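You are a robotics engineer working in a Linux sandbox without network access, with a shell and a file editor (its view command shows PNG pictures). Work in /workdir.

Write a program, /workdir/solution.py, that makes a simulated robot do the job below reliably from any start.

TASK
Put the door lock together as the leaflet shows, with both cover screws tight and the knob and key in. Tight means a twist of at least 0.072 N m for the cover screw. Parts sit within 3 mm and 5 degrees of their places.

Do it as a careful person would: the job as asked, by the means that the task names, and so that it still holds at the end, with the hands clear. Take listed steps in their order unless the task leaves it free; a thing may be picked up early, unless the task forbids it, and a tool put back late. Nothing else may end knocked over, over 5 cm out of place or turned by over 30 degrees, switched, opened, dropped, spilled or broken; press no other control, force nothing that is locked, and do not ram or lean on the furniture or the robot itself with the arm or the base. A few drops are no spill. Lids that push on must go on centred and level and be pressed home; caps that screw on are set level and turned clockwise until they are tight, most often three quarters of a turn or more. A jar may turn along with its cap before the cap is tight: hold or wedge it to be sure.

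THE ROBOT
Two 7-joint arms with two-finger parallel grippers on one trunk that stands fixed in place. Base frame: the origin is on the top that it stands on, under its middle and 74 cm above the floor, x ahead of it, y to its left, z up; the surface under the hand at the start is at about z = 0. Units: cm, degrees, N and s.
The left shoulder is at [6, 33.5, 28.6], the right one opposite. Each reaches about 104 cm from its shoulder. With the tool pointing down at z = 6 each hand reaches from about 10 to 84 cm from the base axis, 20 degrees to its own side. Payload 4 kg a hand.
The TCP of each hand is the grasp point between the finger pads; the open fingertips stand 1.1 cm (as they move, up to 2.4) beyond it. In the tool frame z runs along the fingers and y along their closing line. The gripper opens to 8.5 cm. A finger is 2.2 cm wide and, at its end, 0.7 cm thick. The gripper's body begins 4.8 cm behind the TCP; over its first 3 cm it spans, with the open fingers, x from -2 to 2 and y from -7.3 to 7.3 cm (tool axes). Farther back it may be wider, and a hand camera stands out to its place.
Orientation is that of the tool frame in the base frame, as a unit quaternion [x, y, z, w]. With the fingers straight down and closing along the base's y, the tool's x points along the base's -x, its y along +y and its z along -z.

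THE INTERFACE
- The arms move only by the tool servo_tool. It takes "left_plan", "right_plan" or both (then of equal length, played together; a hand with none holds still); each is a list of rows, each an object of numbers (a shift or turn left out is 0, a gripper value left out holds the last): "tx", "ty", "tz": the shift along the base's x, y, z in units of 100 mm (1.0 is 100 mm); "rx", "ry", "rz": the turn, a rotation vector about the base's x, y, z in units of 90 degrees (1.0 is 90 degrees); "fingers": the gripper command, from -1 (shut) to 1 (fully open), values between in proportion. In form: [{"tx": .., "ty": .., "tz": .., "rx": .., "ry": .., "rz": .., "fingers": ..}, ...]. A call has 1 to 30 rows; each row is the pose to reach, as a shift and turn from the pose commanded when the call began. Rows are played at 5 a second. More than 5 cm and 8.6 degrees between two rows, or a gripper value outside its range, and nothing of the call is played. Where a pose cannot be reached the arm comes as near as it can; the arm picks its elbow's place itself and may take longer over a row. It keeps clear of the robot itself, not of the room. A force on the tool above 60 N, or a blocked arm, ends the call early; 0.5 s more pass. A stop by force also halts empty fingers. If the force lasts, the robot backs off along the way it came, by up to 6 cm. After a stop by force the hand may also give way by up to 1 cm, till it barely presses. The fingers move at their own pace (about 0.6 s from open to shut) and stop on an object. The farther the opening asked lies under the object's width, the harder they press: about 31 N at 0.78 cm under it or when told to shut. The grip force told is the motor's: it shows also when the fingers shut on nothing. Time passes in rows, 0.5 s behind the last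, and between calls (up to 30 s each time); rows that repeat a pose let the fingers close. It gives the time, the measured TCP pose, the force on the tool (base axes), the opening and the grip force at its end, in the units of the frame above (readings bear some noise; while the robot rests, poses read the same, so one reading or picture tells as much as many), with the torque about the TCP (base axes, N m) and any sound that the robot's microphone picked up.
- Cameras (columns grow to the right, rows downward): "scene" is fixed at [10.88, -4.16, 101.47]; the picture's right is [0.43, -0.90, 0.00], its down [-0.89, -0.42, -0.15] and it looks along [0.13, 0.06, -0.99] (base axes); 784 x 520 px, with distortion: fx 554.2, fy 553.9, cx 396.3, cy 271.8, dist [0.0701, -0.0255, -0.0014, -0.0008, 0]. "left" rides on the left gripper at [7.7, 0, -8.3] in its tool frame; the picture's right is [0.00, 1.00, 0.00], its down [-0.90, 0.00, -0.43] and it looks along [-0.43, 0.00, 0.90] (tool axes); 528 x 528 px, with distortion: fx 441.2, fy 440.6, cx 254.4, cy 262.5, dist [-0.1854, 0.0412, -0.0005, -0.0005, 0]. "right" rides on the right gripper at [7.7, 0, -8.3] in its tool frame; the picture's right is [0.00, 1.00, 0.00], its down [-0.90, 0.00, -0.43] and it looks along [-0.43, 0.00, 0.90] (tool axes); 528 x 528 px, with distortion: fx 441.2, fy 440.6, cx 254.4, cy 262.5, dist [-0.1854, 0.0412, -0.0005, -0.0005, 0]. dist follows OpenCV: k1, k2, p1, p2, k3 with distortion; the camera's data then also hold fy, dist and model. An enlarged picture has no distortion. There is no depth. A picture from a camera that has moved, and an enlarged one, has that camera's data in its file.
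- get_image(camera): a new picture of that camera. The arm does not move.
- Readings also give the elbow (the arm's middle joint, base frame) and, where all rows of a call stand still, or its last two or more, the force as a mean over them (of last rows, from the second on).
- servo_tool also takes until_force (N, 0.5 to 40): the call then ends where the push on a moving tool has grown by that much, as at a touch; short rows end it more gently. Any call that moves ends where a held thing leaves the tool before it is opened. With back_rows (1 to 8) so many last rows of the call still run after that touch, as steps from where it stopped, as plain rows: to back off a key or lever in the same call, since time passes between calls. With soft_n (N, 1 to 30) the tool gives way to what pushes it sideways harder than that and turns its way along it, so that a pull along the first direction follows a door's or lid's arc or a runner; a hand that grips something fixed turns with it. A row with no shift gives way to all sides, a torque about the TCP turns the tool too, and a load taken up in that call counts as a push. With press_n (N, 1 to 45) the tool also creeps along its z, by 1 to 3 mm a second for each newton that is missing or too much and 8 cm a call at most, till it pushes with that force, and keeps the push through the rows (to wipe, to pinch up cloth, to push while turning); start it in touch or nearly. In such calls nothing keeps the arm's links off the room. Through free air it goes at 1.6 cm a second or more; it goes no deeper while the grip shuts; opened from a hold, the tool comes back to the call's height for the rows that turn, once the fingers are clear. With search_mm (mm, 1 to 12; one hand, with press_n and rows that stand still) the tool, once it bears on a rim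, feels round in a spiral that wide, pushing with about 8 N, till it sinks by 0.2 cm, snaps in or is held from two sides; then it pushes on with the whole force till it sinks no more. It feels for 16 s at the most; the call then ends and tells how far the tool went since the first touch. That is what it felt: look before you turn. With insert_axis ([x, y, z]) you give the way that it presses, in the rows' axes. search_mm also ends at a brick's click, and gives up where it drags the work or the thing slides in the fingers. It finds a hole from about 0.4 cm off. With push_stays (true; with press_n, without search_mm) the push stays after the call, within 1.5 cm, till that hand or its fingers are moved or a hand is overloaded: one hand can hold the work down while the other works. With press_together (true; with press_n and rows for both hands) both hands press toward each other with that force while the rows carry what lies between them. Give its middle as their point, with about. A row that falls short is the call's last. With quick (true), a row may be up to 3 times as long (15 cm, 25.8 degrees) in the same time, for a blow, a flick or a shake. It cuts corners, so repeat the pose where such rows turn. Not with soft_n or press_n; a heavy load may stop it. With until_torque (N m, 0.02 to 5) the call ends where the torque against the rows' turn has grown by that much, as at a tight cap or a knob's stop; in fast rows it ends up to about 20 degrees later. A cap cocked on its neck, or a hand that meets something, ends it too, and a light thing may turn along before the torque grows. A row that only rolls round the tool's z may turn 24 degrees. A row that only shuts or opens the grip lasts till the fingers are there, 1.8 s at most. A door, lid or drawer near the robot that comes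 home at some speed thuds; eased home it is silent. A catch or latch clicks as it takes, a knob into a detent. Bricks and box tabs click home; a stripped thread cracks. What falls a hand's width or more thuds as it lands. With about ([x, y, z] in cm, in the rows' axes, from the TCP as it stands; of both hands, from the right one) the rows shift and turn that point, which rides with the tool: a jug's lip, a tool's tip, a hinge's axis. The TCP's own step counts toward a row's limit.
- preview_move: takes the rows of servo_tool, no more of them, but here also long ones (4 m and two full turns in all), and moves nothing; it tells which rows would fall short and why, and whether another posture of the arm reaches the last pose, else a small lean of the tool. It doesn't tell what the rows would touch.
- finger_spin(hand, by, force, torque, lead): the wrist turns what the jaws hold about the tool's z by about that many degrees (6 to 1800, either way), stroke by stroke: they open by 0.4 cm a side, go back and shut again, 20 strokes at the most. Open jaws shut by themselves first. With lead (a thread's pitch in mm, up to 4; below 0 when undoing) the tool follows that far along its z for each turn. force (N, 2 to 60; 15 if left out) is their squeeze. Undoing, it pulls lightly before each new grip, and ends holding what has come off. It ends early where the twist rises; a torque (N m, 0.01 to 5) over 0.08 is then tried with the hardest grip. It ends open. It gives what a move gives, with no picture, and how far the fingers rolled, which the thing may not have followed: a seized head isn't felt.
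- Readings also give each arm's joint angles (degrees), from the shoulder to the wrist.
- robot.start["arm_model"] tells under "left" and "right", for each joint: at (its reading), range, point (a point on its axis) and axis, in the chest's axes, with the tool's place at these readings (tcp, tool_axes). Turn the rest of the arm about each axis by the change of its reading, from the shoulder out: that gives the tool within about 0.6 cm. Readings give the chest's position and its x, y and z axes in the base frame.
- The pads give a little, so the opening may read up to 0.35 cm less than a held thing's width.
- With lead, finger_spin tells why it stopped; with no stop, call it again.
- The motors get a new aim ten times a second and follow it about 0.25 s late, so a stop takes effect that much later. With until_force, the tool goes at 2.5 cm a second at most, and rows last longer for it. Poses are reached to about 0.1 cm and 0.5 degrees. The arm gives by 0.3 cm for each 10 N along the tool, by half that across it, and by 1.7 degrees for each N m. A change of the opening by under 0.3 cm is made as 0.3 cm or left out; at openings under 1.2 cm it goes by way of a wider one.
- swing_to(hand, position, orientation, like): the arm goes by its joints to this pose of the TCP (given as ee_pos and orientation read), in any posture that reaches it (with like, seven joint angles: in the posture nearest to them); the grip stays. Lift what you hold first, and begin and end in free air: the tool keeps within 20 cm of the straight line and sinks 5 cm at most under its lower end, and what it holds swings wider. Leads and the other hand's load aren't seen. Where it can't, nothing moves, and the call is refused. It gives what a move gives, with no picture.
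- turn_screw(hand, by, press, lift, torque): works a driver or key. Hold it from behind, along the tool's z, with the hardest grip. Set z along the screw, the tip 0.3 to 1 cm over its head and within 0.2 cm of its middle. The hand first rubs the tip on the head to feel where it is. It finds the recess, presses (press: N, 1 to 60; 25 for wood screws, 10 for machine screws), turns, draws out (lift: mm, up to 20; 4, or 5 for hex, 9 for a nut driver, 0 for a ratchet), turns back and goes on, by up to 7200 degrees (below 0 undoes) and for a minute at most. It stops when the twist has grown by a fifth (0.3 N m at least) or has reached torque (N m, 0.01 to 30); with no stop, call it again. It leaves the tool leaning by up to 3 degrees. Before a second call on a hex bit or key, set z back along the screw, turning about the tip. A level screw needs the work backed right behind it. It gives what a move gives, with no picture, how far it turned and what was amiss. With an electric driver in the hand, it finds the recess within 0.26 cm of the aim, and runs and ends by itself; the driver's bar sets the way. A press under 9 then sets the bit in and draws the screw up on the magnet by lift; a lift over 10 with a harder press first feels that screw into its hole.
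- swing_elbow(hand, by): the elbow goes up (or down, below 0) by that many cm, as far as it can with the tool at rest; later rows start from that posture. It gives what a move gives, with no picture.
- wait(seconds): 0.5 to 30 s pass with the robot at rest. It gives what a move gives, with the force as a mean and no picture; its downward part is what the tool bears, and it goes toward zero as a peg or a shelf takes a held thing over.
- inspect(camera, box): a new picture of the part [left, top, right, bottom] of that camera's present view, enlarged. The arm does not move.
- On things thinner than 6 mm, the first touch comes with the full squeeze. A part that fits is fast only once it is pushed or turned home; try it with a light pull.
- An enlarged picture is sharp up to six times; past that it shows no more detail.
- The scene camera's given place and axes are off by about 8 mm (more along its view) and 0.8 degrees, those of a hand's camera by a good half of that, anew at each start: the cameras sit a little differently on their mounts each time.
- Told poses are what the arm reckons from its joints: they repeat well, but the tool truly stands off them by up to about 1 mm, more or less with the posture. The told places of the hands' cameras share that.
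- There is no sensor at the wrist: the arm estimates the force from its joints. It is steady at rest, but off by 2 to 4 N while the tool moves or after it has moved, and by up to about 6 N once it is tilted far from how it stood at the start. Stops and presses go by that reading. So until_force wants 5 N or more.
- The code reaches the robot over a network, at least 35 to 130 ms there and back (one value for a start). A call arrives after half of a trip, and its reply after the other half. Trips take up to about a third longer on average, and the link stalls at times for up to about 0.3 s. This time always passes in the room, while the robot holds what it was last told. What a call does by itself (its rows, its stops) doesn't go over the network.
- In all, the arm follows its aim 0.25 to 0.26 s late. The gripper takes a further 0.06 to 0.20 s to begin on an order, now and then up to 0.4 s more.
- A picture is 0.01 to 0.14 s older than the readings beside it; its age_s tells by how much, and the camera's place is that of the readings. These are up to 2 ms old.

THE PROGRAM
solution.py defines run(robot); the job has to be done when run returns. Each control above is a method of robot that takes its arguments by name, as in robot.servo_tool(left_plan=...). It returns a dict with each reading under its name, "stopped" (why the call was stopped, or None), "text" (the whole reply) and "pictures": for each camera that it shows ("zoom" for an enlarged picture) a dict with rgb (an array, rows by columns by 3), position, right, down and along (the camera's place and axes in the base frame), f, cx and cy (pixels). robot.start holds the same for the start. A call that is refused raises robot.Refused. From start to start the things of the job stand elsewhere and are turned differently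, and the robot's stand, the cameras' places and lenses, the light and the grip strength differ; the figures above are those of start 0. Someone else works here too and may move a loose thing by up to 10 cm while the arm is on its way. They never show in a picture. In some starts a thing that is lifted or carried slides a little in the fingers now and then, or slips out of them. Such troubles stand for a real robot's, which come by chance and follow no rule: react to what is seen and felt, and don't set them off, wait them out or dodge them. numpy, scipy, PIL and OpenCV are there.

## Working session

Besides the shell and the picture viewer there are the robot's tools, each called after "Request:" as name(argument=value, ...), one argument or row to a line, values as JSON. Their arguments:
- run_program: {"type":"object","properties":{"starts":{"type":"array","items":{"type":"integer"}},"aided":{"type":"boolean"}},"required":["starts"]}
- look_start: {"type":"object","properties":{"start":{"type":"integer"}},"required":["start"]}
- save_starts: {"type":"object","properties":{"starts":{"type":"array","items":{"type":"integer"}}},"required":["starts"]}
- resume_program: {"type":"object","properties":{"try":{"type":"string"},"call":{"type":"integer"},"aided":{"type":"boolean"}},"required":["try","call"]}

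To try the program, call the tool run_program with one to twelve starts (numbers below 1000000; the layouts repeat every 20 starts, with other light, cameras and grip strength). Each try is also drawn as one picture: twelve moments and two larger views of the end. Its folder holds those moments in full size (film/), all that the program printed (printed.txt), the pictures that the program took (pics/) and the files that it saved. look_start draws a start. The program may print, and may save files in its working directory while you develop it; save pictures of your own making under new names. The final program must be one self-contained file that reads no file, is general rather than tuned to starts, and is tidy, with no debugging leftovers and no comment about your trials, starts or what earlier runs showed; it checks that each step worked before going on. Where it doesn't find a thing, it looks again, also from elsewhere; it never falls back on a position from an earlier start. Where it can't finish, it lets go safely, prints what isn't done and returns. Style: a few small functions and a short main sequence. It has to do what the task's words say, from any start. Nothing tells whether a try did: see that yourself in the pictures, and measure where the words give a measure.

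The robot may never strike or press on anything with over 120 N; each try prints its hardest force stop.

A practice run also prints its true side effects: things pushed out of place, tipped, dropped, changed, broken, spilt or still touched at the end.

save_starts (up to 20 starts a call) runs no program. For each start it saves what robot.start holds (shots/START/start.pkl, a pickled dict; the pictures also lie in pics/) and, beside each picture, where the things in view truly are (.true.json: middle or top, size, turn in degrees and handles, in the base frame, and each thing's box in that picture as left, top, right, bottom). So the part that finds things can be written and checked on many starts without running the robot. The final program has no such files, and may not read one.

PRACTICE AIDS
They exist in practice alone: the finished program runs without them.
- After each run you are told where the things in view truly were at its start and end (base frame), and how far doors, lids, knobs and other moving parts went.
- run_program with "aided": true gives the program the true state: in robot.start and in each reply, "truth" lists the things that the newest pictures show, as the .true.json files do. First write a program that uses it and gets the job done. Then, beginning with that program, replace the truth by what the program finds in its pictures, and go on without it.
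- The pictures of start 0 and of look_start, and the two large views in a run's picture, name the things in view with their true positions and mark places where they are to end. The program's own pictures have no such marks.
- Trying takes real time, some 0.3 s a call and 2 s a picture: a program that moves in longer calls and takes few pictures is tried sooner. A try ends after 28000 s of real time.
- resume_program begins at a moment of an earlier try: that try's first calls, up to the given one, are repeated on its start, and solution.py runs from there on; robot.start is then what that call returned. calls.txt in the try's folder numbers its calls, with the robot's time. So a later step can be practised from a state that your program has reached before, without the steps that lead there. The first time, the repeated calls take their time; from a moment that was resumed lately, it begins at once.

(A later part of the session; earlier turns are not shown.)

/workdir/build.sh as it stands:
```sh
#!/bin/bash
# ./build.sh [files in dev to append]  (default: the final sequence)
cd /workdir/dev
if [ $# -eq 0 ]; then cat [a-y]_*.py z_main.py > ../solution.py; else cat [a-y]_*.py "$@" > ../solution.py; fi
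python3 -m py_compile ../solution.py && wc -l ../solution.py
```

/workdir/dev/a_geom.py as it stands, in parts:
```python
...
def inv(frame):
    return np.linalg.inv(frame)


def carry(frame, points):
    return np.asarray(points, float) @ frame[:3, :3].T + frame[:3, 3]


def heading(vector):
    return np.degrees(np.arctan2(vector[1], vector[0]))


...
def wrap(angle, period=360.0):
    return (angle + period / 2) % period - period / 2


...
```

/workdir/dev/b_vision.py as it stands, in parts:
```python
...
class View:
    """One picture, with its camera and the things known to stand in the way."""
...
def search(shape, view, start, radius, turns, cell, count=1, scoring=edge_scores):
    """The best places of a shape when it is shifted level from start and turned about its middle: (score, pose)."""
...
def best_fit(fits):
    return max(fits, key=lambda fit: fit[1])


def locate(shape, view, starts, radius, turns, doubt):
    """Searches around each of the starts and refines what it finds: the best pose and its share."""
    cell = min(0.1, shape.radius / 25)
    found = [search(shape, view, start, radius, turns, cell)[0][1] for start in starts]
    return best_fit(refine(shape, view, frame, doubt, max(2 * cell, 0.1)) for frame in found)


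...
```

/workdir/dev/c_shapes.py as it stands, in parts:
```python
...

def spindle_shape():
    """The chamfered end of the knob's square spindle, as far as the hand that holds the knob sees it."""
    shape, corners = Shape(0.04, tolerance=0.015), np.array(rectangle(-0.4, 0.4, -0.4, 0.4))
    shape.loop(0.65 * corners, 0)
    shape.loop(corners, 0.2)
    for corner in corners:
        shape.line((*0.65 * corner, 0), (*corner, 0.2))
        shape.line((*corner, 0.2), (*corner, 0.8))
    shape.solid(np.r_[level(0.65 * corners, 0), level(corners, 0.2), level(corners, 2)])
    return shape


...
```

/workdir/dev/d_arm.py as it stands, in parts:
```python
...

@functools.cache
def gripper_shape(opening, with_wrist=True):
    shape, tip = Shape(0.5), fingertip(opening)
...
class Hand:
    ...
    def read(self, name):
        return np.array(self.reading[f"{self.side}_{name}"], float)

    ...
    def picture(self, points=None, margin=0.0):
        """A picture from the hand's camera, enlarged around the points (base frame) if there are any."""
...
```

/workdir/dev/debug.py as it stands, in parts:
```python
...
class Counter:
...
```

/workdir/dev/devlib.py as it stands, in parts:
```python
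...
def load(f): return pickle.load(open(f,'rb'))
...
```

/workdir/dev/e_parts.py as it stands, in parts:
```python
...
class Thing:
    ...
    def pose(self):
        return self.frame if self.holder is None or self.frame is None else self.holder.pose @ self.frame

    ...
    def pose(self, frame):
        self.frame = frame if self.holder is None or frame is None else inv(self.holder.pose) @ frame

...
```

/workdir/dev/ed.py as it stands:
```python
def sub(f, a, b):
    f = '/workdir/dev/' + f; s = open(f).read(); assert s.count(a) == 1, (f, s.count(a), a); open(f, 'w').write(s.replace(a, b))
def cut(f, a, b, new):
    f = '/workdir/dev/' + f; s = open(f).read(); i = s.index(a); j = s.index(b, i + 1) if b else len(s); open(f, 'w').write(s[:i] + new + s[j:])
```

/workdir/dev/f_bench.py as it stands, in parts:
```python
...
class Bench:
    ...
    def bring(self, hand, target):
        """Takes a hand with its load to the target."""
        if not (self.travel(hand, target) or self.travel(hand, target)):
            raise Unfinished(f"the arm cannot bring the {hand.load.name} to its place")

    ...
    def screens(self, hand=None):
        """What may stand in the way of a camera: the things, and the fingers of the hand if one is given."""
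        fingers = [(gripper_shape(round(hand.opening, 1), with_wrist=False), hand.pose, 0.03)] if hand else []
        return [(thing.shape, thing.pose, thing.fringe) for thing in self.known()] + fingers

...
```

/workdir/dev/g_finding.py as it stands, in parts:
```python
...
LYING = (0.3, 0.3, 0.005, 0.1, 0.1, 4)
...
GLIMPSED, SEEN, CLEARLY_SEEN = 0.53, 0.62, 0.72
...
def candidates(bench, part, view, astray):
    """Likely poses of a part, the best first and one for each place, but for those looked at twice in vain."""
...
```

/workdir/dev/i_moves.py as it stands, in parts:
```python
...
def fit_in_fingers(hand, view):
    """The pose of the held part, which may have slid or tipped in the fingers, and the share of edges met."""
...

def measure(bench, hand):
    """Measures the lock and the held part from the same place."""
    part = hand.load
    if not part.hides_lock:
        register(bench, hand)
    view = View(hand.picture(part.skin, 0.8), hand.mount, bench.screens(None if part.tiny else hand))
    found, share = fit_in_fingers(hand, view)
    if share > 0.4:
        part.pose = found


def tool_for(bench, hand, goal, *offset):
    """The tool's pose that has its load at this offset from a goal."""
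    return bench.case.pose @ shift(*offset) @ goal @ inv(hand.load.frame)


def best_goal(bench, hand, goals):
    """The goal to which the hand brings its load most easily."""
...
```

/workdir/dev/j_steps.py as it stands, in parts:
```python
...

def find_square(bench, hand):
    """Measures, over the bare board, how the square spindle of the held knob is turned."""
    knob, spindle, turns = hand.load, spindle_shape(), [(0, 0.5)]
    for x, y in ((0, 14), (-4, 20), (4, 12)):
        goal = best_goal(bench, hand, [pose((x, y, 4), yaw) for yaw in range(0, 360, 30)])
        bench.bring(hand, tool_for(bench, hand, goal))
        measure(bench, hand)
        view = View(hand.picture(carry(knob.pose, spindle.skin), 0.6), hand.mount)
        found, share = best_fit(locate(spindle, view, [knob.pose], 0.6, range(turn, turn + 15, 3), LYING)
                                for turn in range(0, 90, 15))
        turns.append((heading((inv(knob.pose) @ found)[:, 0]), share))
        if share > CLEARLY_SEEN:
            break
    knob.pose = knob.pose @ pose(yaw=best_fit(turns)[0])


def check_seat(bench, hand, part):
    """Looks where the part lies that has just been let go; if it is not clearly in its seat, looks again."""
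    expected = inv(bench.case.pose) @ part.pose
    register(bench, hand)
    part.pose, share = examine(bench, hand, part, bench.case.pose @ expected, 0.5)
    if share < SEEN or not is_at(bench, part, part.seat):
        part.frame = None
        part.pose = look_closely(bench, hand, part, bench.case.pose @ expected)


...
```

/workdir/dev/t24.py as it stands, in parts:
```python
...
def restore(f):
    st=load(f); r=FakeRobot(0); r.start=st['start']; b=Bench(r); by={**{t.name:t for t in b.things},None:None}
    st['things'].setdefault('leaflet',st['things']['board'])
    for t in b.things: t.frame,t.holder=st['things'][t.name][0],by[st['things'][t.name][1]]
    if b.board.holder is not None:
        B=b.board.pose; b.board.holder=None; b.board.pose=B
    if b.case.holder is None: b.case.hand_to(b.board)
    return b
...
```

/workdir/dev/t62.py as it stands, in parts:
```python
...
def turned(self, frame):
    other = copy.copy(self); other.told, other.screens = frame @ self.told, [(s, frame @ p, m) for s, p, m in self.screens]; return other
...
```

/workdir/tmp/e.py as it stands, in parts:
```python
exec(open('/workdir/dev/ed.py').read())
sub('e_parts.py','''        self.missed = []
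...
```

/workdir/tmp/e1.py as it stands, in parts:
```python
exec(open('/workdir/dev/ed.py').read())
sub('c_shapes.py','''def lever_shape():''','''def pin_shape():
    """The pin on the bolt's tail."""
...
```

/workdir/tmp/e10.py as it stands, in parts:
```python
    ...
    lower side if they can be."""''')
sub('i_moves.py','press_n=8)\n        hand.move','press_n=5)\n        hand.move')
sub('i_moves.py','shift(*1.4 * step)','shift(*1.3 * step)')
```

```bash
cd /workdir; python3 - <<'E'
exec(open('/workdir/dev/ed.py').read())
sub('i_moves.py','''def measure(bench, hand):
''','''def spindle_turn(knob, view, handicap):
    """How far the square spindle of the held knob is turned, and how clearly that is seen, less the handicap for
    each degree. Unless it is seen well, it counts as not turned."""
    fits = [locate(spindle_shape(), view, [knob.pose], 0.5, range(turn, turn + 15, 3), LYING)
            for turn in range(0, 90, 15)]
    turns = [(wrap(heading((inv(knob.pose) @ found)[:, 0]), 90), share) for found, share in fits]
    return best_fit([(0, 0.58), *((turn, share - handicap * abs(turn)) for turn, share in turns)])


def measure(bench, hand):
''')
sub('i_moves.py','''    view = View(hand.picture(part.skin, 0.8), hand.mount, bench.screens(None if part.tiny else hand))
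    found, share = fit_in_fingers(hand, view)
    if share > 0.4:
        part.pose = found
''','''    picture = hand.picture(part.skin, 0.8)
    found, share = fit_in_fingers(hand, View(picture, hand.mount, bench.screens(None if part.tiny else hand)))
    if share > 0.4:
        part.pose = found
    if part.name == "knob" and (part.pose - bench.case.pose)[2, 3] > 3.3:
        part.pose = part.pose @ pose(yaw=spindle_turn(part, View(picture, hand.mount), 0.006)[0])
''')
s=open('/workdir/dev/j_steps.py').read()
a=s.index('def find_square'); b=s.index('def check_seat')
new='''def find_square(bench, hand):
    """Measures, over the bare board, how the square spindle of the held knob is turned."""
    knob = hand.load
    for x, y in ((0, 14), (-4, 20), (4, 12)):
        goal = best_goal(bench, hand, [pose((x, y, 4), yaw) for yaw in range(0, 360, 30)])
        bench.bring(hand, tool_for(bench, hand, goal))
        measure(bench, hand)
        turn, share = spindle_turn(knob, View(hand.picture(carry(knob.pose, spindle_shape().skin), 0.6), hand.mount), 0)
        knob.pose = knob.pose @ pose(yaw=turn)
        if share > CLEARLY_SEEN:
            return


'''
open('/workdir/dev/j_steps.py','w').write(s[:a]+new+s[b:])
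sub('c_shapes.py','def spindle_shape','@functools.cache\ndef spindle_shape')
E
./build.sh; awk '/===== screw1/{p=1} /===== screw2/{p=0} p' runs/061_start92/log.txt | grep -v -E " reg|STOP|creep -0.30" | cut -c1-125 | awk '/creep/{c++; if(c>3) next} !/creep/{c=0} 1' | head -64
```

```text
2028 ../solution.py
[320] ===== screw1 t 566.2
[320] PLAN screw 2 17.46 -18.11 0.18 | -91.4 40.9 104.1 -> [11.7 22.3] right hold 1 [466.4  20.    2.8   4. ]
[320] PLAN knob 12.73 -11.21 0.04 | 0.1 0.2 69.2 -> [13.6 -4.3] right hold 0 [293.8 -10.    6.4   1. ]
[325] examine knob r 0.81 (4: 0.84) 0.72 12.57 -11.24 0.04 | 0.1 0.2 64.0 0.69
[327] examine knob r 0.85 0.74 12.56 -11.21 0.06 | 0.1 0.1 75.6 0.74
[329] creep 3.51 True left [-0.05  0.03  0.  ] F [ 1.5  0.9 -0.9]
[330] shut 4.77 29.5
[330] pick True w [1.08, 4.77]
[333] measure 0.80 (5: 0.82) 0.79 hand 0.05 -0.06 0.02 | -0.7 -0.8 0.2  off -13.32 18.47 3.68 | 0.3 -1.0 89.5 w 4.77
[337] measure 0.86 0.86 hand -0.00 0.00 -0.01 | -0.2 -0.2 0.0  off 0.07 0.09 4.91 | -0.3 -0.6 90.0 w 4.77
[339] measure 0.83 (5: 0.89) 0.89 hand -0.00 0.02 0.04 | 0.0 -0.1 0.0  off 0.02 -0.06 3.34 | -0.1 -0.2 90.1 w 4.77
[341] creep 3.59 False left [ 0.08 -0.08  0.2 ] F [-0.8  1.  -0.8]
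[342] measure 0.85 0.85 hand 0.08 0.07 0.02 | 0.1 0.0 -0.0  off -0.03 0.03 0.12 | 0.5 0.1 90.0 w 4.77
[345] examine knob r 0.95 0.88 13.60 -4.44 0.42 | 0.1 0.1 98.8 0.88
[345] PLAN screw 2 17.46 -18.11 0.12 | -91.4 40.9 104.1 -> [-3.  -5.8] left hold 0 [131.4  42.7   2.5   2.7]
[353] examine screw 2 l 0.80 (4: 0.80) 0.00 17.30 -17.94 0.13 | -91.2 41.1 103.9 1.13
[355] examine screw 2 l 0.76 (4: 0.76) 0.35 17.32 -17.97 0.13 | -91.1 41.2 103.8 1.09
[357] creep 1.95 True left [-0.04 -0.05  0.24] F [-1.1 -0.4  1.1]
[358] shut 0.87 30.2
[358] pick True w [0.87, 5.25]
[361] travel l [ 32.  -20.6   8.5] err 0.31 0.6 [ 40  49  -9  92 -53  41 -62] drift 9
[363] measure 0.48 (7: 0.70) 0.49 hand 0.12 0.06 0.26 | -0.7 -0.0 0.3  off -0.10 -0.17 3.12 | -0.9 0.2 -120.0 w 0.87
[366] measure 0.54 (7: 0.68) 0.44 hand 0.01 0.04 0.01 | 2.8 -0.0 -1.3  off -0.04 -0.09 1.65 | 1.6 -3.0 -120.8 w 0.87
[368] creep 0.91 False left [ 0.05 -0.02  0.73] F [-1.4 -1.3  1.6]
[370] creep 1.10 False left [-0.02  0.02  0.78] F [0.3 0.3 0.7]
[372] creep 1.07 False left [0.04 0.03 0.75] F [-0.7 -0.9  2. ]
[388] measure 0.46 (7: 0.63) 0.41 hand 0.01 -0.06 0.02 | -0.8 0.0 0.4  off -0.07 0.05 1.51 | -0.3 1.1 -120.1 w 0.87
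[393] measure 0.49 (7: 0.70) 0.44 hand 0.16 0.03 0.36 | -2.2 0.1 1.0  off -0.05 -0.15 3.53 | -1.1 2.2 -118.5 w 0.87
[396] measure 0.56 (7: 0.57) 0.45 hand -0.18 0.06 -0.39 | 3.2 0.0 -1.5  off 0.10 0.13 1.49 | 1.7 -3.4 -121.5 w 0.87
[398] creep 0.76 False left [ 0.06 -0.02  0.76] F [-0.6  0.7  2.6]
[400] creep 1.06 False left [0.06 0.03 0.79] F [-1.4 -1.   3.1]
[402] creep 1.09 False left [-0.07  0.02  0.8 ] F [-1.2  1.7  2.1]
[418] measure 0.46 (7: 0.78) 0.53 hand -0.15 -0.06 -0.31 | -3.4 0.0 1.6  off 0.32 0.48 0.70 | -2.0 3.5 -118.4 w 0.87
[423] measure 0.41 (7: 0.66) 0.49 hand 0.19 0.04 0.40 | 0.4 -0.0 -0.2  off -0.04 -0.13 3.53 | 0.6 -0.4 -120.7 w 0.87
[426] measure 0.44 (7: 0.72) 0.57 hand -0.01 -0.06 -0.02 | -0.5 0.0 0.2  off -0.04 0.01 1.66 | -0.4 0.5 -119.6 w 0.87
[428] creep 0.92 False left [0.02 0.02 0.8 ] F [-0.6  0.9  1. ]
[430] creep 1.17 False left [-0.01 -0.03  0.86] F [-0.2  0.2  1. ]
[432] creep 1.11 False left [0.03 0.06 0.83] F [-0.5  0.9  0.9]
[448] measure 0.55 (7: 0.71) 0.44 hand 0.06 -0.04 0.12 | -0.4 0.0 0.2  off 0.06 -0.04 1.69 | 0.1 0.7 -119.7 w 0.87
[453] measure 0.53 (7: 0.68) 0.52 hand 0.12 -0.01 0.25 | 1.4 -0.1 -0.7  off -0.04 -0.06 3.32 | 1.2 -1.5 -120.5 w 0.87
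[456] measure 0.50 (7: 0.67) 0.54 hand -0.20 0.04 -0.43 | -1.3 -0.0 0.6  off 0.06 0.18 1.44 | -1.5 1.3 -119.4 w 0.87
[458] creep 0.78 False left [ 0.04 -0.    0.76] F [-1.8  0.3  1.6]
[460] creep 1.06 False left [ 0.04 -0.01  0.81] F [-1.  -1.   2.5]
[462] creep 1.05 False left [-0.02 -0.03  0.8 ] F [-0.4 -0.4  1.7]
[478] measure 0.53 (7: 0.76) 0.44 hand -0.08 -0.02 -0.16 | 0.9 0.1 -0.4  off 0.00 0.19 1.13 | 0.6 -1.2 -120.3 w 0.87
[482] travel l [ 49.5 -32.4   5.1] err 0.09 0.4 [ 65  59  11  78  16   1 -29] drift 65
[483] creep 1.57 True left [ 0.04 -0.06  0.2 ] F [-1.8 -1.4  3.3]
[485] PLAN screw 2 17.36 -18.02 0.15 | -91.0 41.1 103.6 -> [ 2.7 14.7] right hold 2 [241.1 -12.    3.8   3.9]
[493] examine screw 2 r 0.66 (4: 0.66) 0.30 17.49 -18.22 0.17 | -91.7 40.4 104.3 1.01
[495] examine screw 2 r 0.84 (4: 0.84) 0.53 17.51 -18.20 0.17 | -92.5 39.5 105.2 1.13
[497] creep 1.83 False left [-0.   -0.04  0.35] F [ 1.4 -0.4 -1.8]
[498] shut 2.25 29.6
[498] pick True w [2.49, 2.25]
[501] creep 1.68 False left [-0.04  0.07  0.42] F [ 2.3  1.9 -0.3]
[503] PLAN screw 2 2.69 14.80 0.25 | 93.3 39.0 -105.9 -> [-3.  -5.8] left hold 0 [-134.8   42.7    2.5    2. ]
[511] examine screw 2 l 0.69 (4: 0.71) 0.00 2.46 14.86 0.25 | 94.0 38.3 -106.7 1.05
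[513] examine screw 2 l 0.70 (4: 0.70) 0.42 2.41 14.90 0.25 | 93.6 38.7 -106.3 1.04
[515] creep 1.95 True left [-0.01  0.    0.17] F [ 1.1 -4.4  5.3]
[516] shut 0.87 29.5
[516] pick True w [0.87, 3.81]
[520] measure 0.49 (7: 0.79) 0.48 hand 0.05 0.02 0.13 | -0.4 -0.1 0.2  off -0.01 0.08 2.95 | -0.4 0.9 -139.7 w 0.87
[523] measure 0.48 (7: 0.80) 0.47 hand 0.01 0.08 0.04 | 0.4 0.0 -0.2  off 0.02 -0.05 1.54 | 0.5 -0.5 -140.0 w 0.87
[525] creep 0.86 False left [ 0.06 -0.02  0.38] F [ 0.  -0.6  2. ]
[527] creep 0.73 False left [-0.01 -0.    0.45] F [-0.8 -1.1  1.8]
```

```bash
cd /workdir; ls runs/061_start89 runs/061_start99 | tr '\n' ' '; tail -3 runs/061_start89/log.txt | cut -c1-130; echo; tail -5 runs/061_start99/log.txt | cut -c1-130; cat runs/061_start99/printed.txt 2>/dev/null | tail -3; echo; python3 - <<'E'
import re
t=open('/workdir/runs/061_start99/log.txt').read(); print(re.findall(r'===== (\w+)',t))
E
awk '/===== knob/{p=1} p' runs/061_start98/log.txt | grep -v -E " reg|STOP|creep -0.30" | cut -c1-125 | head -30; free -m | head -2; df -h /workdir | tail -1
```

```text
runs/061_start89: fits log.txt pics printed.txt solution.py  runs/061_start99: log.txt pics printed.txt solution.py [44] examine follower l 0.22 (4: 0.26) 0.26 5.10 -12.67 1.27 | 0.0 0.0 0.2 NO
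[45] examine follower l 0.25 (4: 0.26) 0.25 11.37 27.74 0.00 | 0.0 0.0 -89.8 NO
[46] examine latch l 0.72 (38: 0.73) 0.63 12.79 27.71 -0.02 | -0.0 0.0 -92.6 0.66


[]
[389] ===== knob t 746.8
[389] PLAN key 13.50 4.45 0.24 | 0.1 -0.1 2.2 -> [0.3 1.8] right hold 0 [180.    0.    2.    1.1]
[394] examine key r 0.95 (3: 0.95) 0.00 13.54 4.42 0.23 | 0.1 -0.1 2.8 0.95
[396] examine key r 0.94 (3: 0.94) 0.94 13.56 4.41 0.24 | 0.1 -0.1 2.8 0.94
[398] creep 3.05 True left [-0.03  0.01 -0.04] F [1.7 0.1 1.3]
[399] shut 0.45 40.9
[399] pick True w [3.09, 0.45]
[403] measure 0.67 (5: 0.82) 0.80 hand -0.11 0.01 -0.06 | -0.6 1.2 -0.3  off -0.09 0.08 4.10 | -0.6 1.3 -0.2 w 0.45
[406] measure 0.78 (5: 0.79) 0.77 hand 0.01 0.04 0.00 | 0.1 -0.1 -0.1  off -0.02 -0.02 2.73 | 0.1 -0.3 -0.3 w 0.45
[408] creep 2.85 False left [0.02 0.07 0.45] F [1.9 3.5 0.5]
[410] creep 0.85 False left [-0.04 -0.05  0.52] F [-0.5  0.6 -0.5]
[412] creep 0.75 False left [-0.07  0.01  0.51] F [-0.1  1.8 -0.3]
[414] creep 0.79 False left [0.09 0.05 0.51] F [-0.4  2.2 -0.1]
[416] creep 0.77 False left [-0.04  0.    0.55] F [0.8 3.3 1.6]
[418] creep 0.77 False left [-0.    0.01  0.45] F [0.8 0.4 3.3]
[420] creep 0.77 False left [0.06 0.04 0.53] F [0.4 4.7 2.4]
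[422] creep 0.84 False left [-0.06  0.01  0.53] F [-0.7  2.8  0.3]
[424] creep 0.83 False left [-0.   -0.01  0.18] F [2.3 1.3 4.1]
[426] measure 0.79 (5: 0.82) 0.82 hand 0.06 -0.03 0.00 | -0.3 -0.3 0.2  off -0.15 -0.07 0.01 | -0.0 0.2 0.6 w 0.45
[430] examine key r 0.80 (3: 0.81) 0.81 0.06 1.74 0.09 | 0.0 0.0 1.4 0.81
[436] examine key r 0.73 (6: 0.73) 0.70 0.26 1.70 0.00 | -0.0 -0.0 0.7 0.70
[436] ===== key t 822.3
               total        used        free      shared  buff/cache   available
Mem:            3984         407        3011          13         834        3576
/dev/vda        252G   19G   63G  23% /
```

```bash
cd /workdir; (dmesg 2>/dev/null | tail -5); ls -la --time-style=full-iso runs/061_start89 runs/061_start99 runs/061_start90 | grep -E "log.txt|solution|printed|:$" | cut -c24-120; ls runs/061_start99/pics | head -3; sed -n 1,110p dev/b_vision.py | grep -n "def " ; cat > dev/t83.py <<'E'
import resource
exec(open('/workdir/dev/t24.py').read().split("if __name__=='__main__':\n    b=restore")[0])
import json,glob
b=restore('runs/061_start94/state_findingtheparts.pkl'); f=sorted(glob.glob('runs/061_start94/pics/*_left.json'))[8]
j=json.load(open(f)); j['rgb']=cv2.imread(f[:-4]+'png')[...,::-1].copy(); v=View(j,b.hands[0].mount,b.screens())
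print('MB',resource.getrusage(0).ru_maxrss//1024)
for n in ('latch','dead bolt','screw 1','driver','cover'):
    t=time.time(); list(itertools.islice(candidates(b,b.parts[n],v,True),3)); print(n,round(time.time()-t,1),'MB',resource.getrusage(0).ru_maxrss//1024,flush=True)
E
timeout 200 python3 dev/t83.py
```

```text
ent    487 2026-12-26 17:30:06.007666896 +0000 log.txt
ent      0 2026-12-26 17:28:26.092909775 +0000 printed.txt
ent 104277 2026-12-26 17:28:25.760141789 +0000 solution.py

ent   18513 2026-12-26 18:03:48.225778395 +0000 log.txt
ent       9 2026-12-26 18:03:48.225778395 +0000 printed.txt
ent  104277 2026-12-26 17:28:47.104680785 +0000 solution.py

ent      0 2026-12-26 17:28:47.359663136 +0000 log.txt
ent      0 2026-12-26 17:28:46.604291339 +0000 printed.txt
ent 104277 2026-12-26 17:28:46.263986042 +0000 solution.py
000_left.json
000_left.png
000_right.json
5:def in_sight(points, eye, screens, shape):
17:    def __init__(self, picture, mount=np.eye(4), screens=()):
32:    def camera(self):
35:    def turned_by(self, frame):
42:    def ignore_known_edges(self):
51:    def pixels(self, points, frame=np.eye(4)):
54:    def project(self, points):
65:    def scale(self, point):
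69:    def shows(self, pixels, border=3):
72:    def edges(self, shape, frame, whole=False):
85:    def strength(self, slope):
89:    def nearest_edges(self, at, normals, reach):
105:    def direction_maps(self):
MB 129
latch 7.6 MB 175
dead bolt 7.7 MB 175
screw 1 2.2 MB 216
driver 4.6 MB 216
cover 8.7 MB 216
```

```bash
cd /workdir; python3 - <<'E'
import glob,re,collections
picks=collections.Counter(); drops=collections.defaultdict(list)
for f in sorted(glob.glob('runs/0[2-6]*/log.txt')):
    cur=None; let=False
    L=open(f).read().split('\n')
    for l in L:
        m=re.search(r'PLAN (\D+)',l)
        if m: cur=m[1].replace('-','').strip()
        if 'pick True' in l: picks[cur]+=1; let=False
        if 'LETTING' in l: let=True
        m=re.search(r'DROPPED (\D+?)(?: \d)? (-?[\d.]+) (-?[\d.]+) (-?[\d.]+) \|',l)
        if m and not let: drops[m[1]].append(f"{f[5:8]}_{f.split('start')[1].split('/')[0]}({float(m[2]):.0f},{float(m[3]):.0f},{float(m[4]):.0f})")
for k,v in picks.items(): print(k,v,len(drops[k]),*drops[k])
E
```

```text
screw 297 6 023_6(14,-17,2) 024_6(-1,3,2) 043_13(6,-23,12) 048_41(11,22,4) 050_72(19,-10,11) 050_73(6,-23,5)
driver 68 2 047_17(11,-11,9) 051_75(12,-17,9)
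knob 80 3 048_45(-0,14,4) 052_62(-4,20,4) 061_94(12,-6,5)
key 74 3 048_41(9,4,4) 052_61(14,4,2) 052_76(12,4,4)
dead bolt 123 9 030_7(-13,15,4) 030_7(2,3,4) 036_11(-2,-0,5) 036_15(-2,12,4) 038_7(-7,14,4) 043_13(-14,8,6) 048_44(-12,10,13) 056_88(-1,11,4) 061_94(-12,21,3)
lever 303 12 033_2(-2,0,5) 033_7(-3,19,3) 033_7(-2,3,4) 035_11(-2,-0,5) 037_13(4,12,9) 037_13(4,16,2) 037_13(5,16,2) 037_13(-7,28,3) 050_70(1,21,3) 052_62(2,8,10) 061_100(-0,16,4) 061_94(-2,16,4)
follower 107 7 038_10(8,9,4) 043_13(2,-3,2) 048_47(2,-3,2) 050_70(10,31,4) 052_62(10,8,4) 056_86(3,6,4) 061_94(4,14,4)
latch 95 3 048_44(10,12,4) 052_61(15,24,9) 061_96(3,39,5)
cover 86 3 043_11(-2,-10,4) 052_65(-5,-18,4) 056_88(-4,-15,4)
```

```bash
cd /workdir; grep -n "def driver_shape" -A22 dev/c_shapes.py; cat dev/exp17.py; for r in runs/047_start17 runs/051_start75; do echo $r; awk '/DROPPED driver/{p=1} p' $r/log.txt | grep -E "DROP|PLAN|pick|driver (True|False)|=====|unfin" | cut -c1-150 | head -14; done; ls runs | grep -E "^04[6-9]|^051"
```

```text
148:def driver_shape():
149-    """The electric driver, with the tip of its bit at the origin."""
150-    shape = Shape(0.2)
151-    corners = rectangle(-1.42, 1.42, -1.42, 1.42)
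152-    for corner, following in itertools.pairwise(corners + corners[:1]):
153-        shape.tube((*corner, 11.85), (*corner, 21.32), 0.68)
154-        for z in (11.85, 21.32):
155-            shape.tube((*corner, z), (*following, z), 0.68)
156-    waist = rectangle(-2.07, 2.07, -1.42, 1.42) + rectangle(-1.42, 1.42, -2.07, 2.07)
157-    shape.solid(np.r_[level(corners, 11.25), level(waist, 11.85), level(waist, 21.32), level(corners, 21.98)])
158-    shape.loop(rectangle(-0.52, 0.52, -0.125, 0.125), 22)
159-    shape.loop(rectangle(-0.125, 0.125, -0.52, 0.52), 22)
160-    shape.post(0, 0, 1.4, 8.6, 11.2)
161-    shape.loop(rectangle(-3.05, 2.1, -0.39, 0.39), 9.8)
162-    shape.slab(rectangle(-3.05, 2.1, -0.39, 0.39), 9.8, 10.6)
163-    shape.post(0, 0, 0.3, 0.6, 8.6, rims=[0.6])
164-    shape.slab(circle(0, 0, 0.1, 4), 0, 0.6)
165-    return shape
166-
167-
168-def board_shape():
169-    """The table and the board around the case, with its chocks, rests and holders and the spare screwdriver."""
170-    shape = Shape(1.5)
"""dev only: lets the driver fall once on its way to the lock"""
_old_play = Hand.play
ARMED = [float(open('/workdir/drops.txt').read())]
def _play(h, poses, opening=None, **o):
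    if ARMED and h.load and h.load.name == 'driver':
        for i, T in enumerate(poses):
            if norm((T - B[0].board.pose @ DRIVER_HOME)[:2, 3]) > ARMED[0]:
                ARMED.clear(); _old_play(h, poses[:i + 1]); load, h.load = h.load, None
                _old_play(h, [h.pose] * 3, 6.5); _old_play(h, [h.pose] * 3, 0); h.load = load
                raise Dropped('on purpose')
    return _old_play(h, poses, opening, **o)
Hand.play = _play
runs/047_start17
[372] DROPPED driver 10.61 -11.17 8.58 | -0.1 0.0 0.2 w 0.0 None
[616] unfinished tightening Unfinished('the driver was not found')
runs/051_start75
[355] DROPPED driver 12.27 -16.84 8.78 | -0.2 -0.2 0.2 w 0.0 None
[372] PLAN driver 13.84 -14.68 3.34 | -76.7 -62.9 59.3 -> [12.  23.5] right hold 2 [167.9 -10.    5.1   4.3]
[382] pick True w [1.33, 4.2]
[387] PLAN driver 11.92 23.45 2.09 | -69.5 -69.2 69.2 -> [ 13.3 -25. ] right hold 1 [179.3  49.8   5.8   2.2]
[392] pick False w [1.33, 5.84]
[392] PLAN driver 11.95 23.50 2.08 | 69.2 -69.5 -69.3 -> [ 13.3 -25. ] right hold 1 [179.2  50.2   5.8   1.9]
[397] pick False w [1.33, 5.84]
[397] PLAN driver 11.98 23.41 2.11 | -127.2 0.4 127.1 -> [ 3.2 15.2] left hold 1 [179.1 -20.    5.8   4. ]
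[405] pick False w [5.84, 5.84]
[405] PLAN driver 12.03 23.48 2.12 | -69.6 -69.0 68.9 -> [ 13.3 -25. ] right hold 1 [179.3  49.9   5.8   2.2]
[413] pick False w [5.84, 5.84]
[413] PLAN driver 11.94 23.52 2.09 | 69.2 -69.5 -69.3 -> [ 13.3 -25. ] right hold 1 [179.3  50.1   5.8   1.9]
[421] pick True w [5.84, 4.2]
[434] PLAN driver 13.27 -24.97 0.78 | -0.2 -0.2 0.4 -> [ 13. -25.] right hold 0 [179.8   0.    5.8   1.5]
046_start13
047_start17
048_start40
048_start41
048_start42
048_start43
048_start44
048_start45
048_start47
048_start48
049_start45
051_start75
```

```bash
cd /workdir; echo "dead bolt:0.3,lever 1:0.15,lever 2:0.15,lever 3:0.15,follower:0.5,latch:0.4,cover:0.35,screw 1:0.2,screw 2:0.2,knob:0.45,key:0.45" > drops.txt; echo 77 > seed.txt; echo key > last.txt; ./build.sh debug.py exp12.py
```

```text
2136 ../solution.py
```

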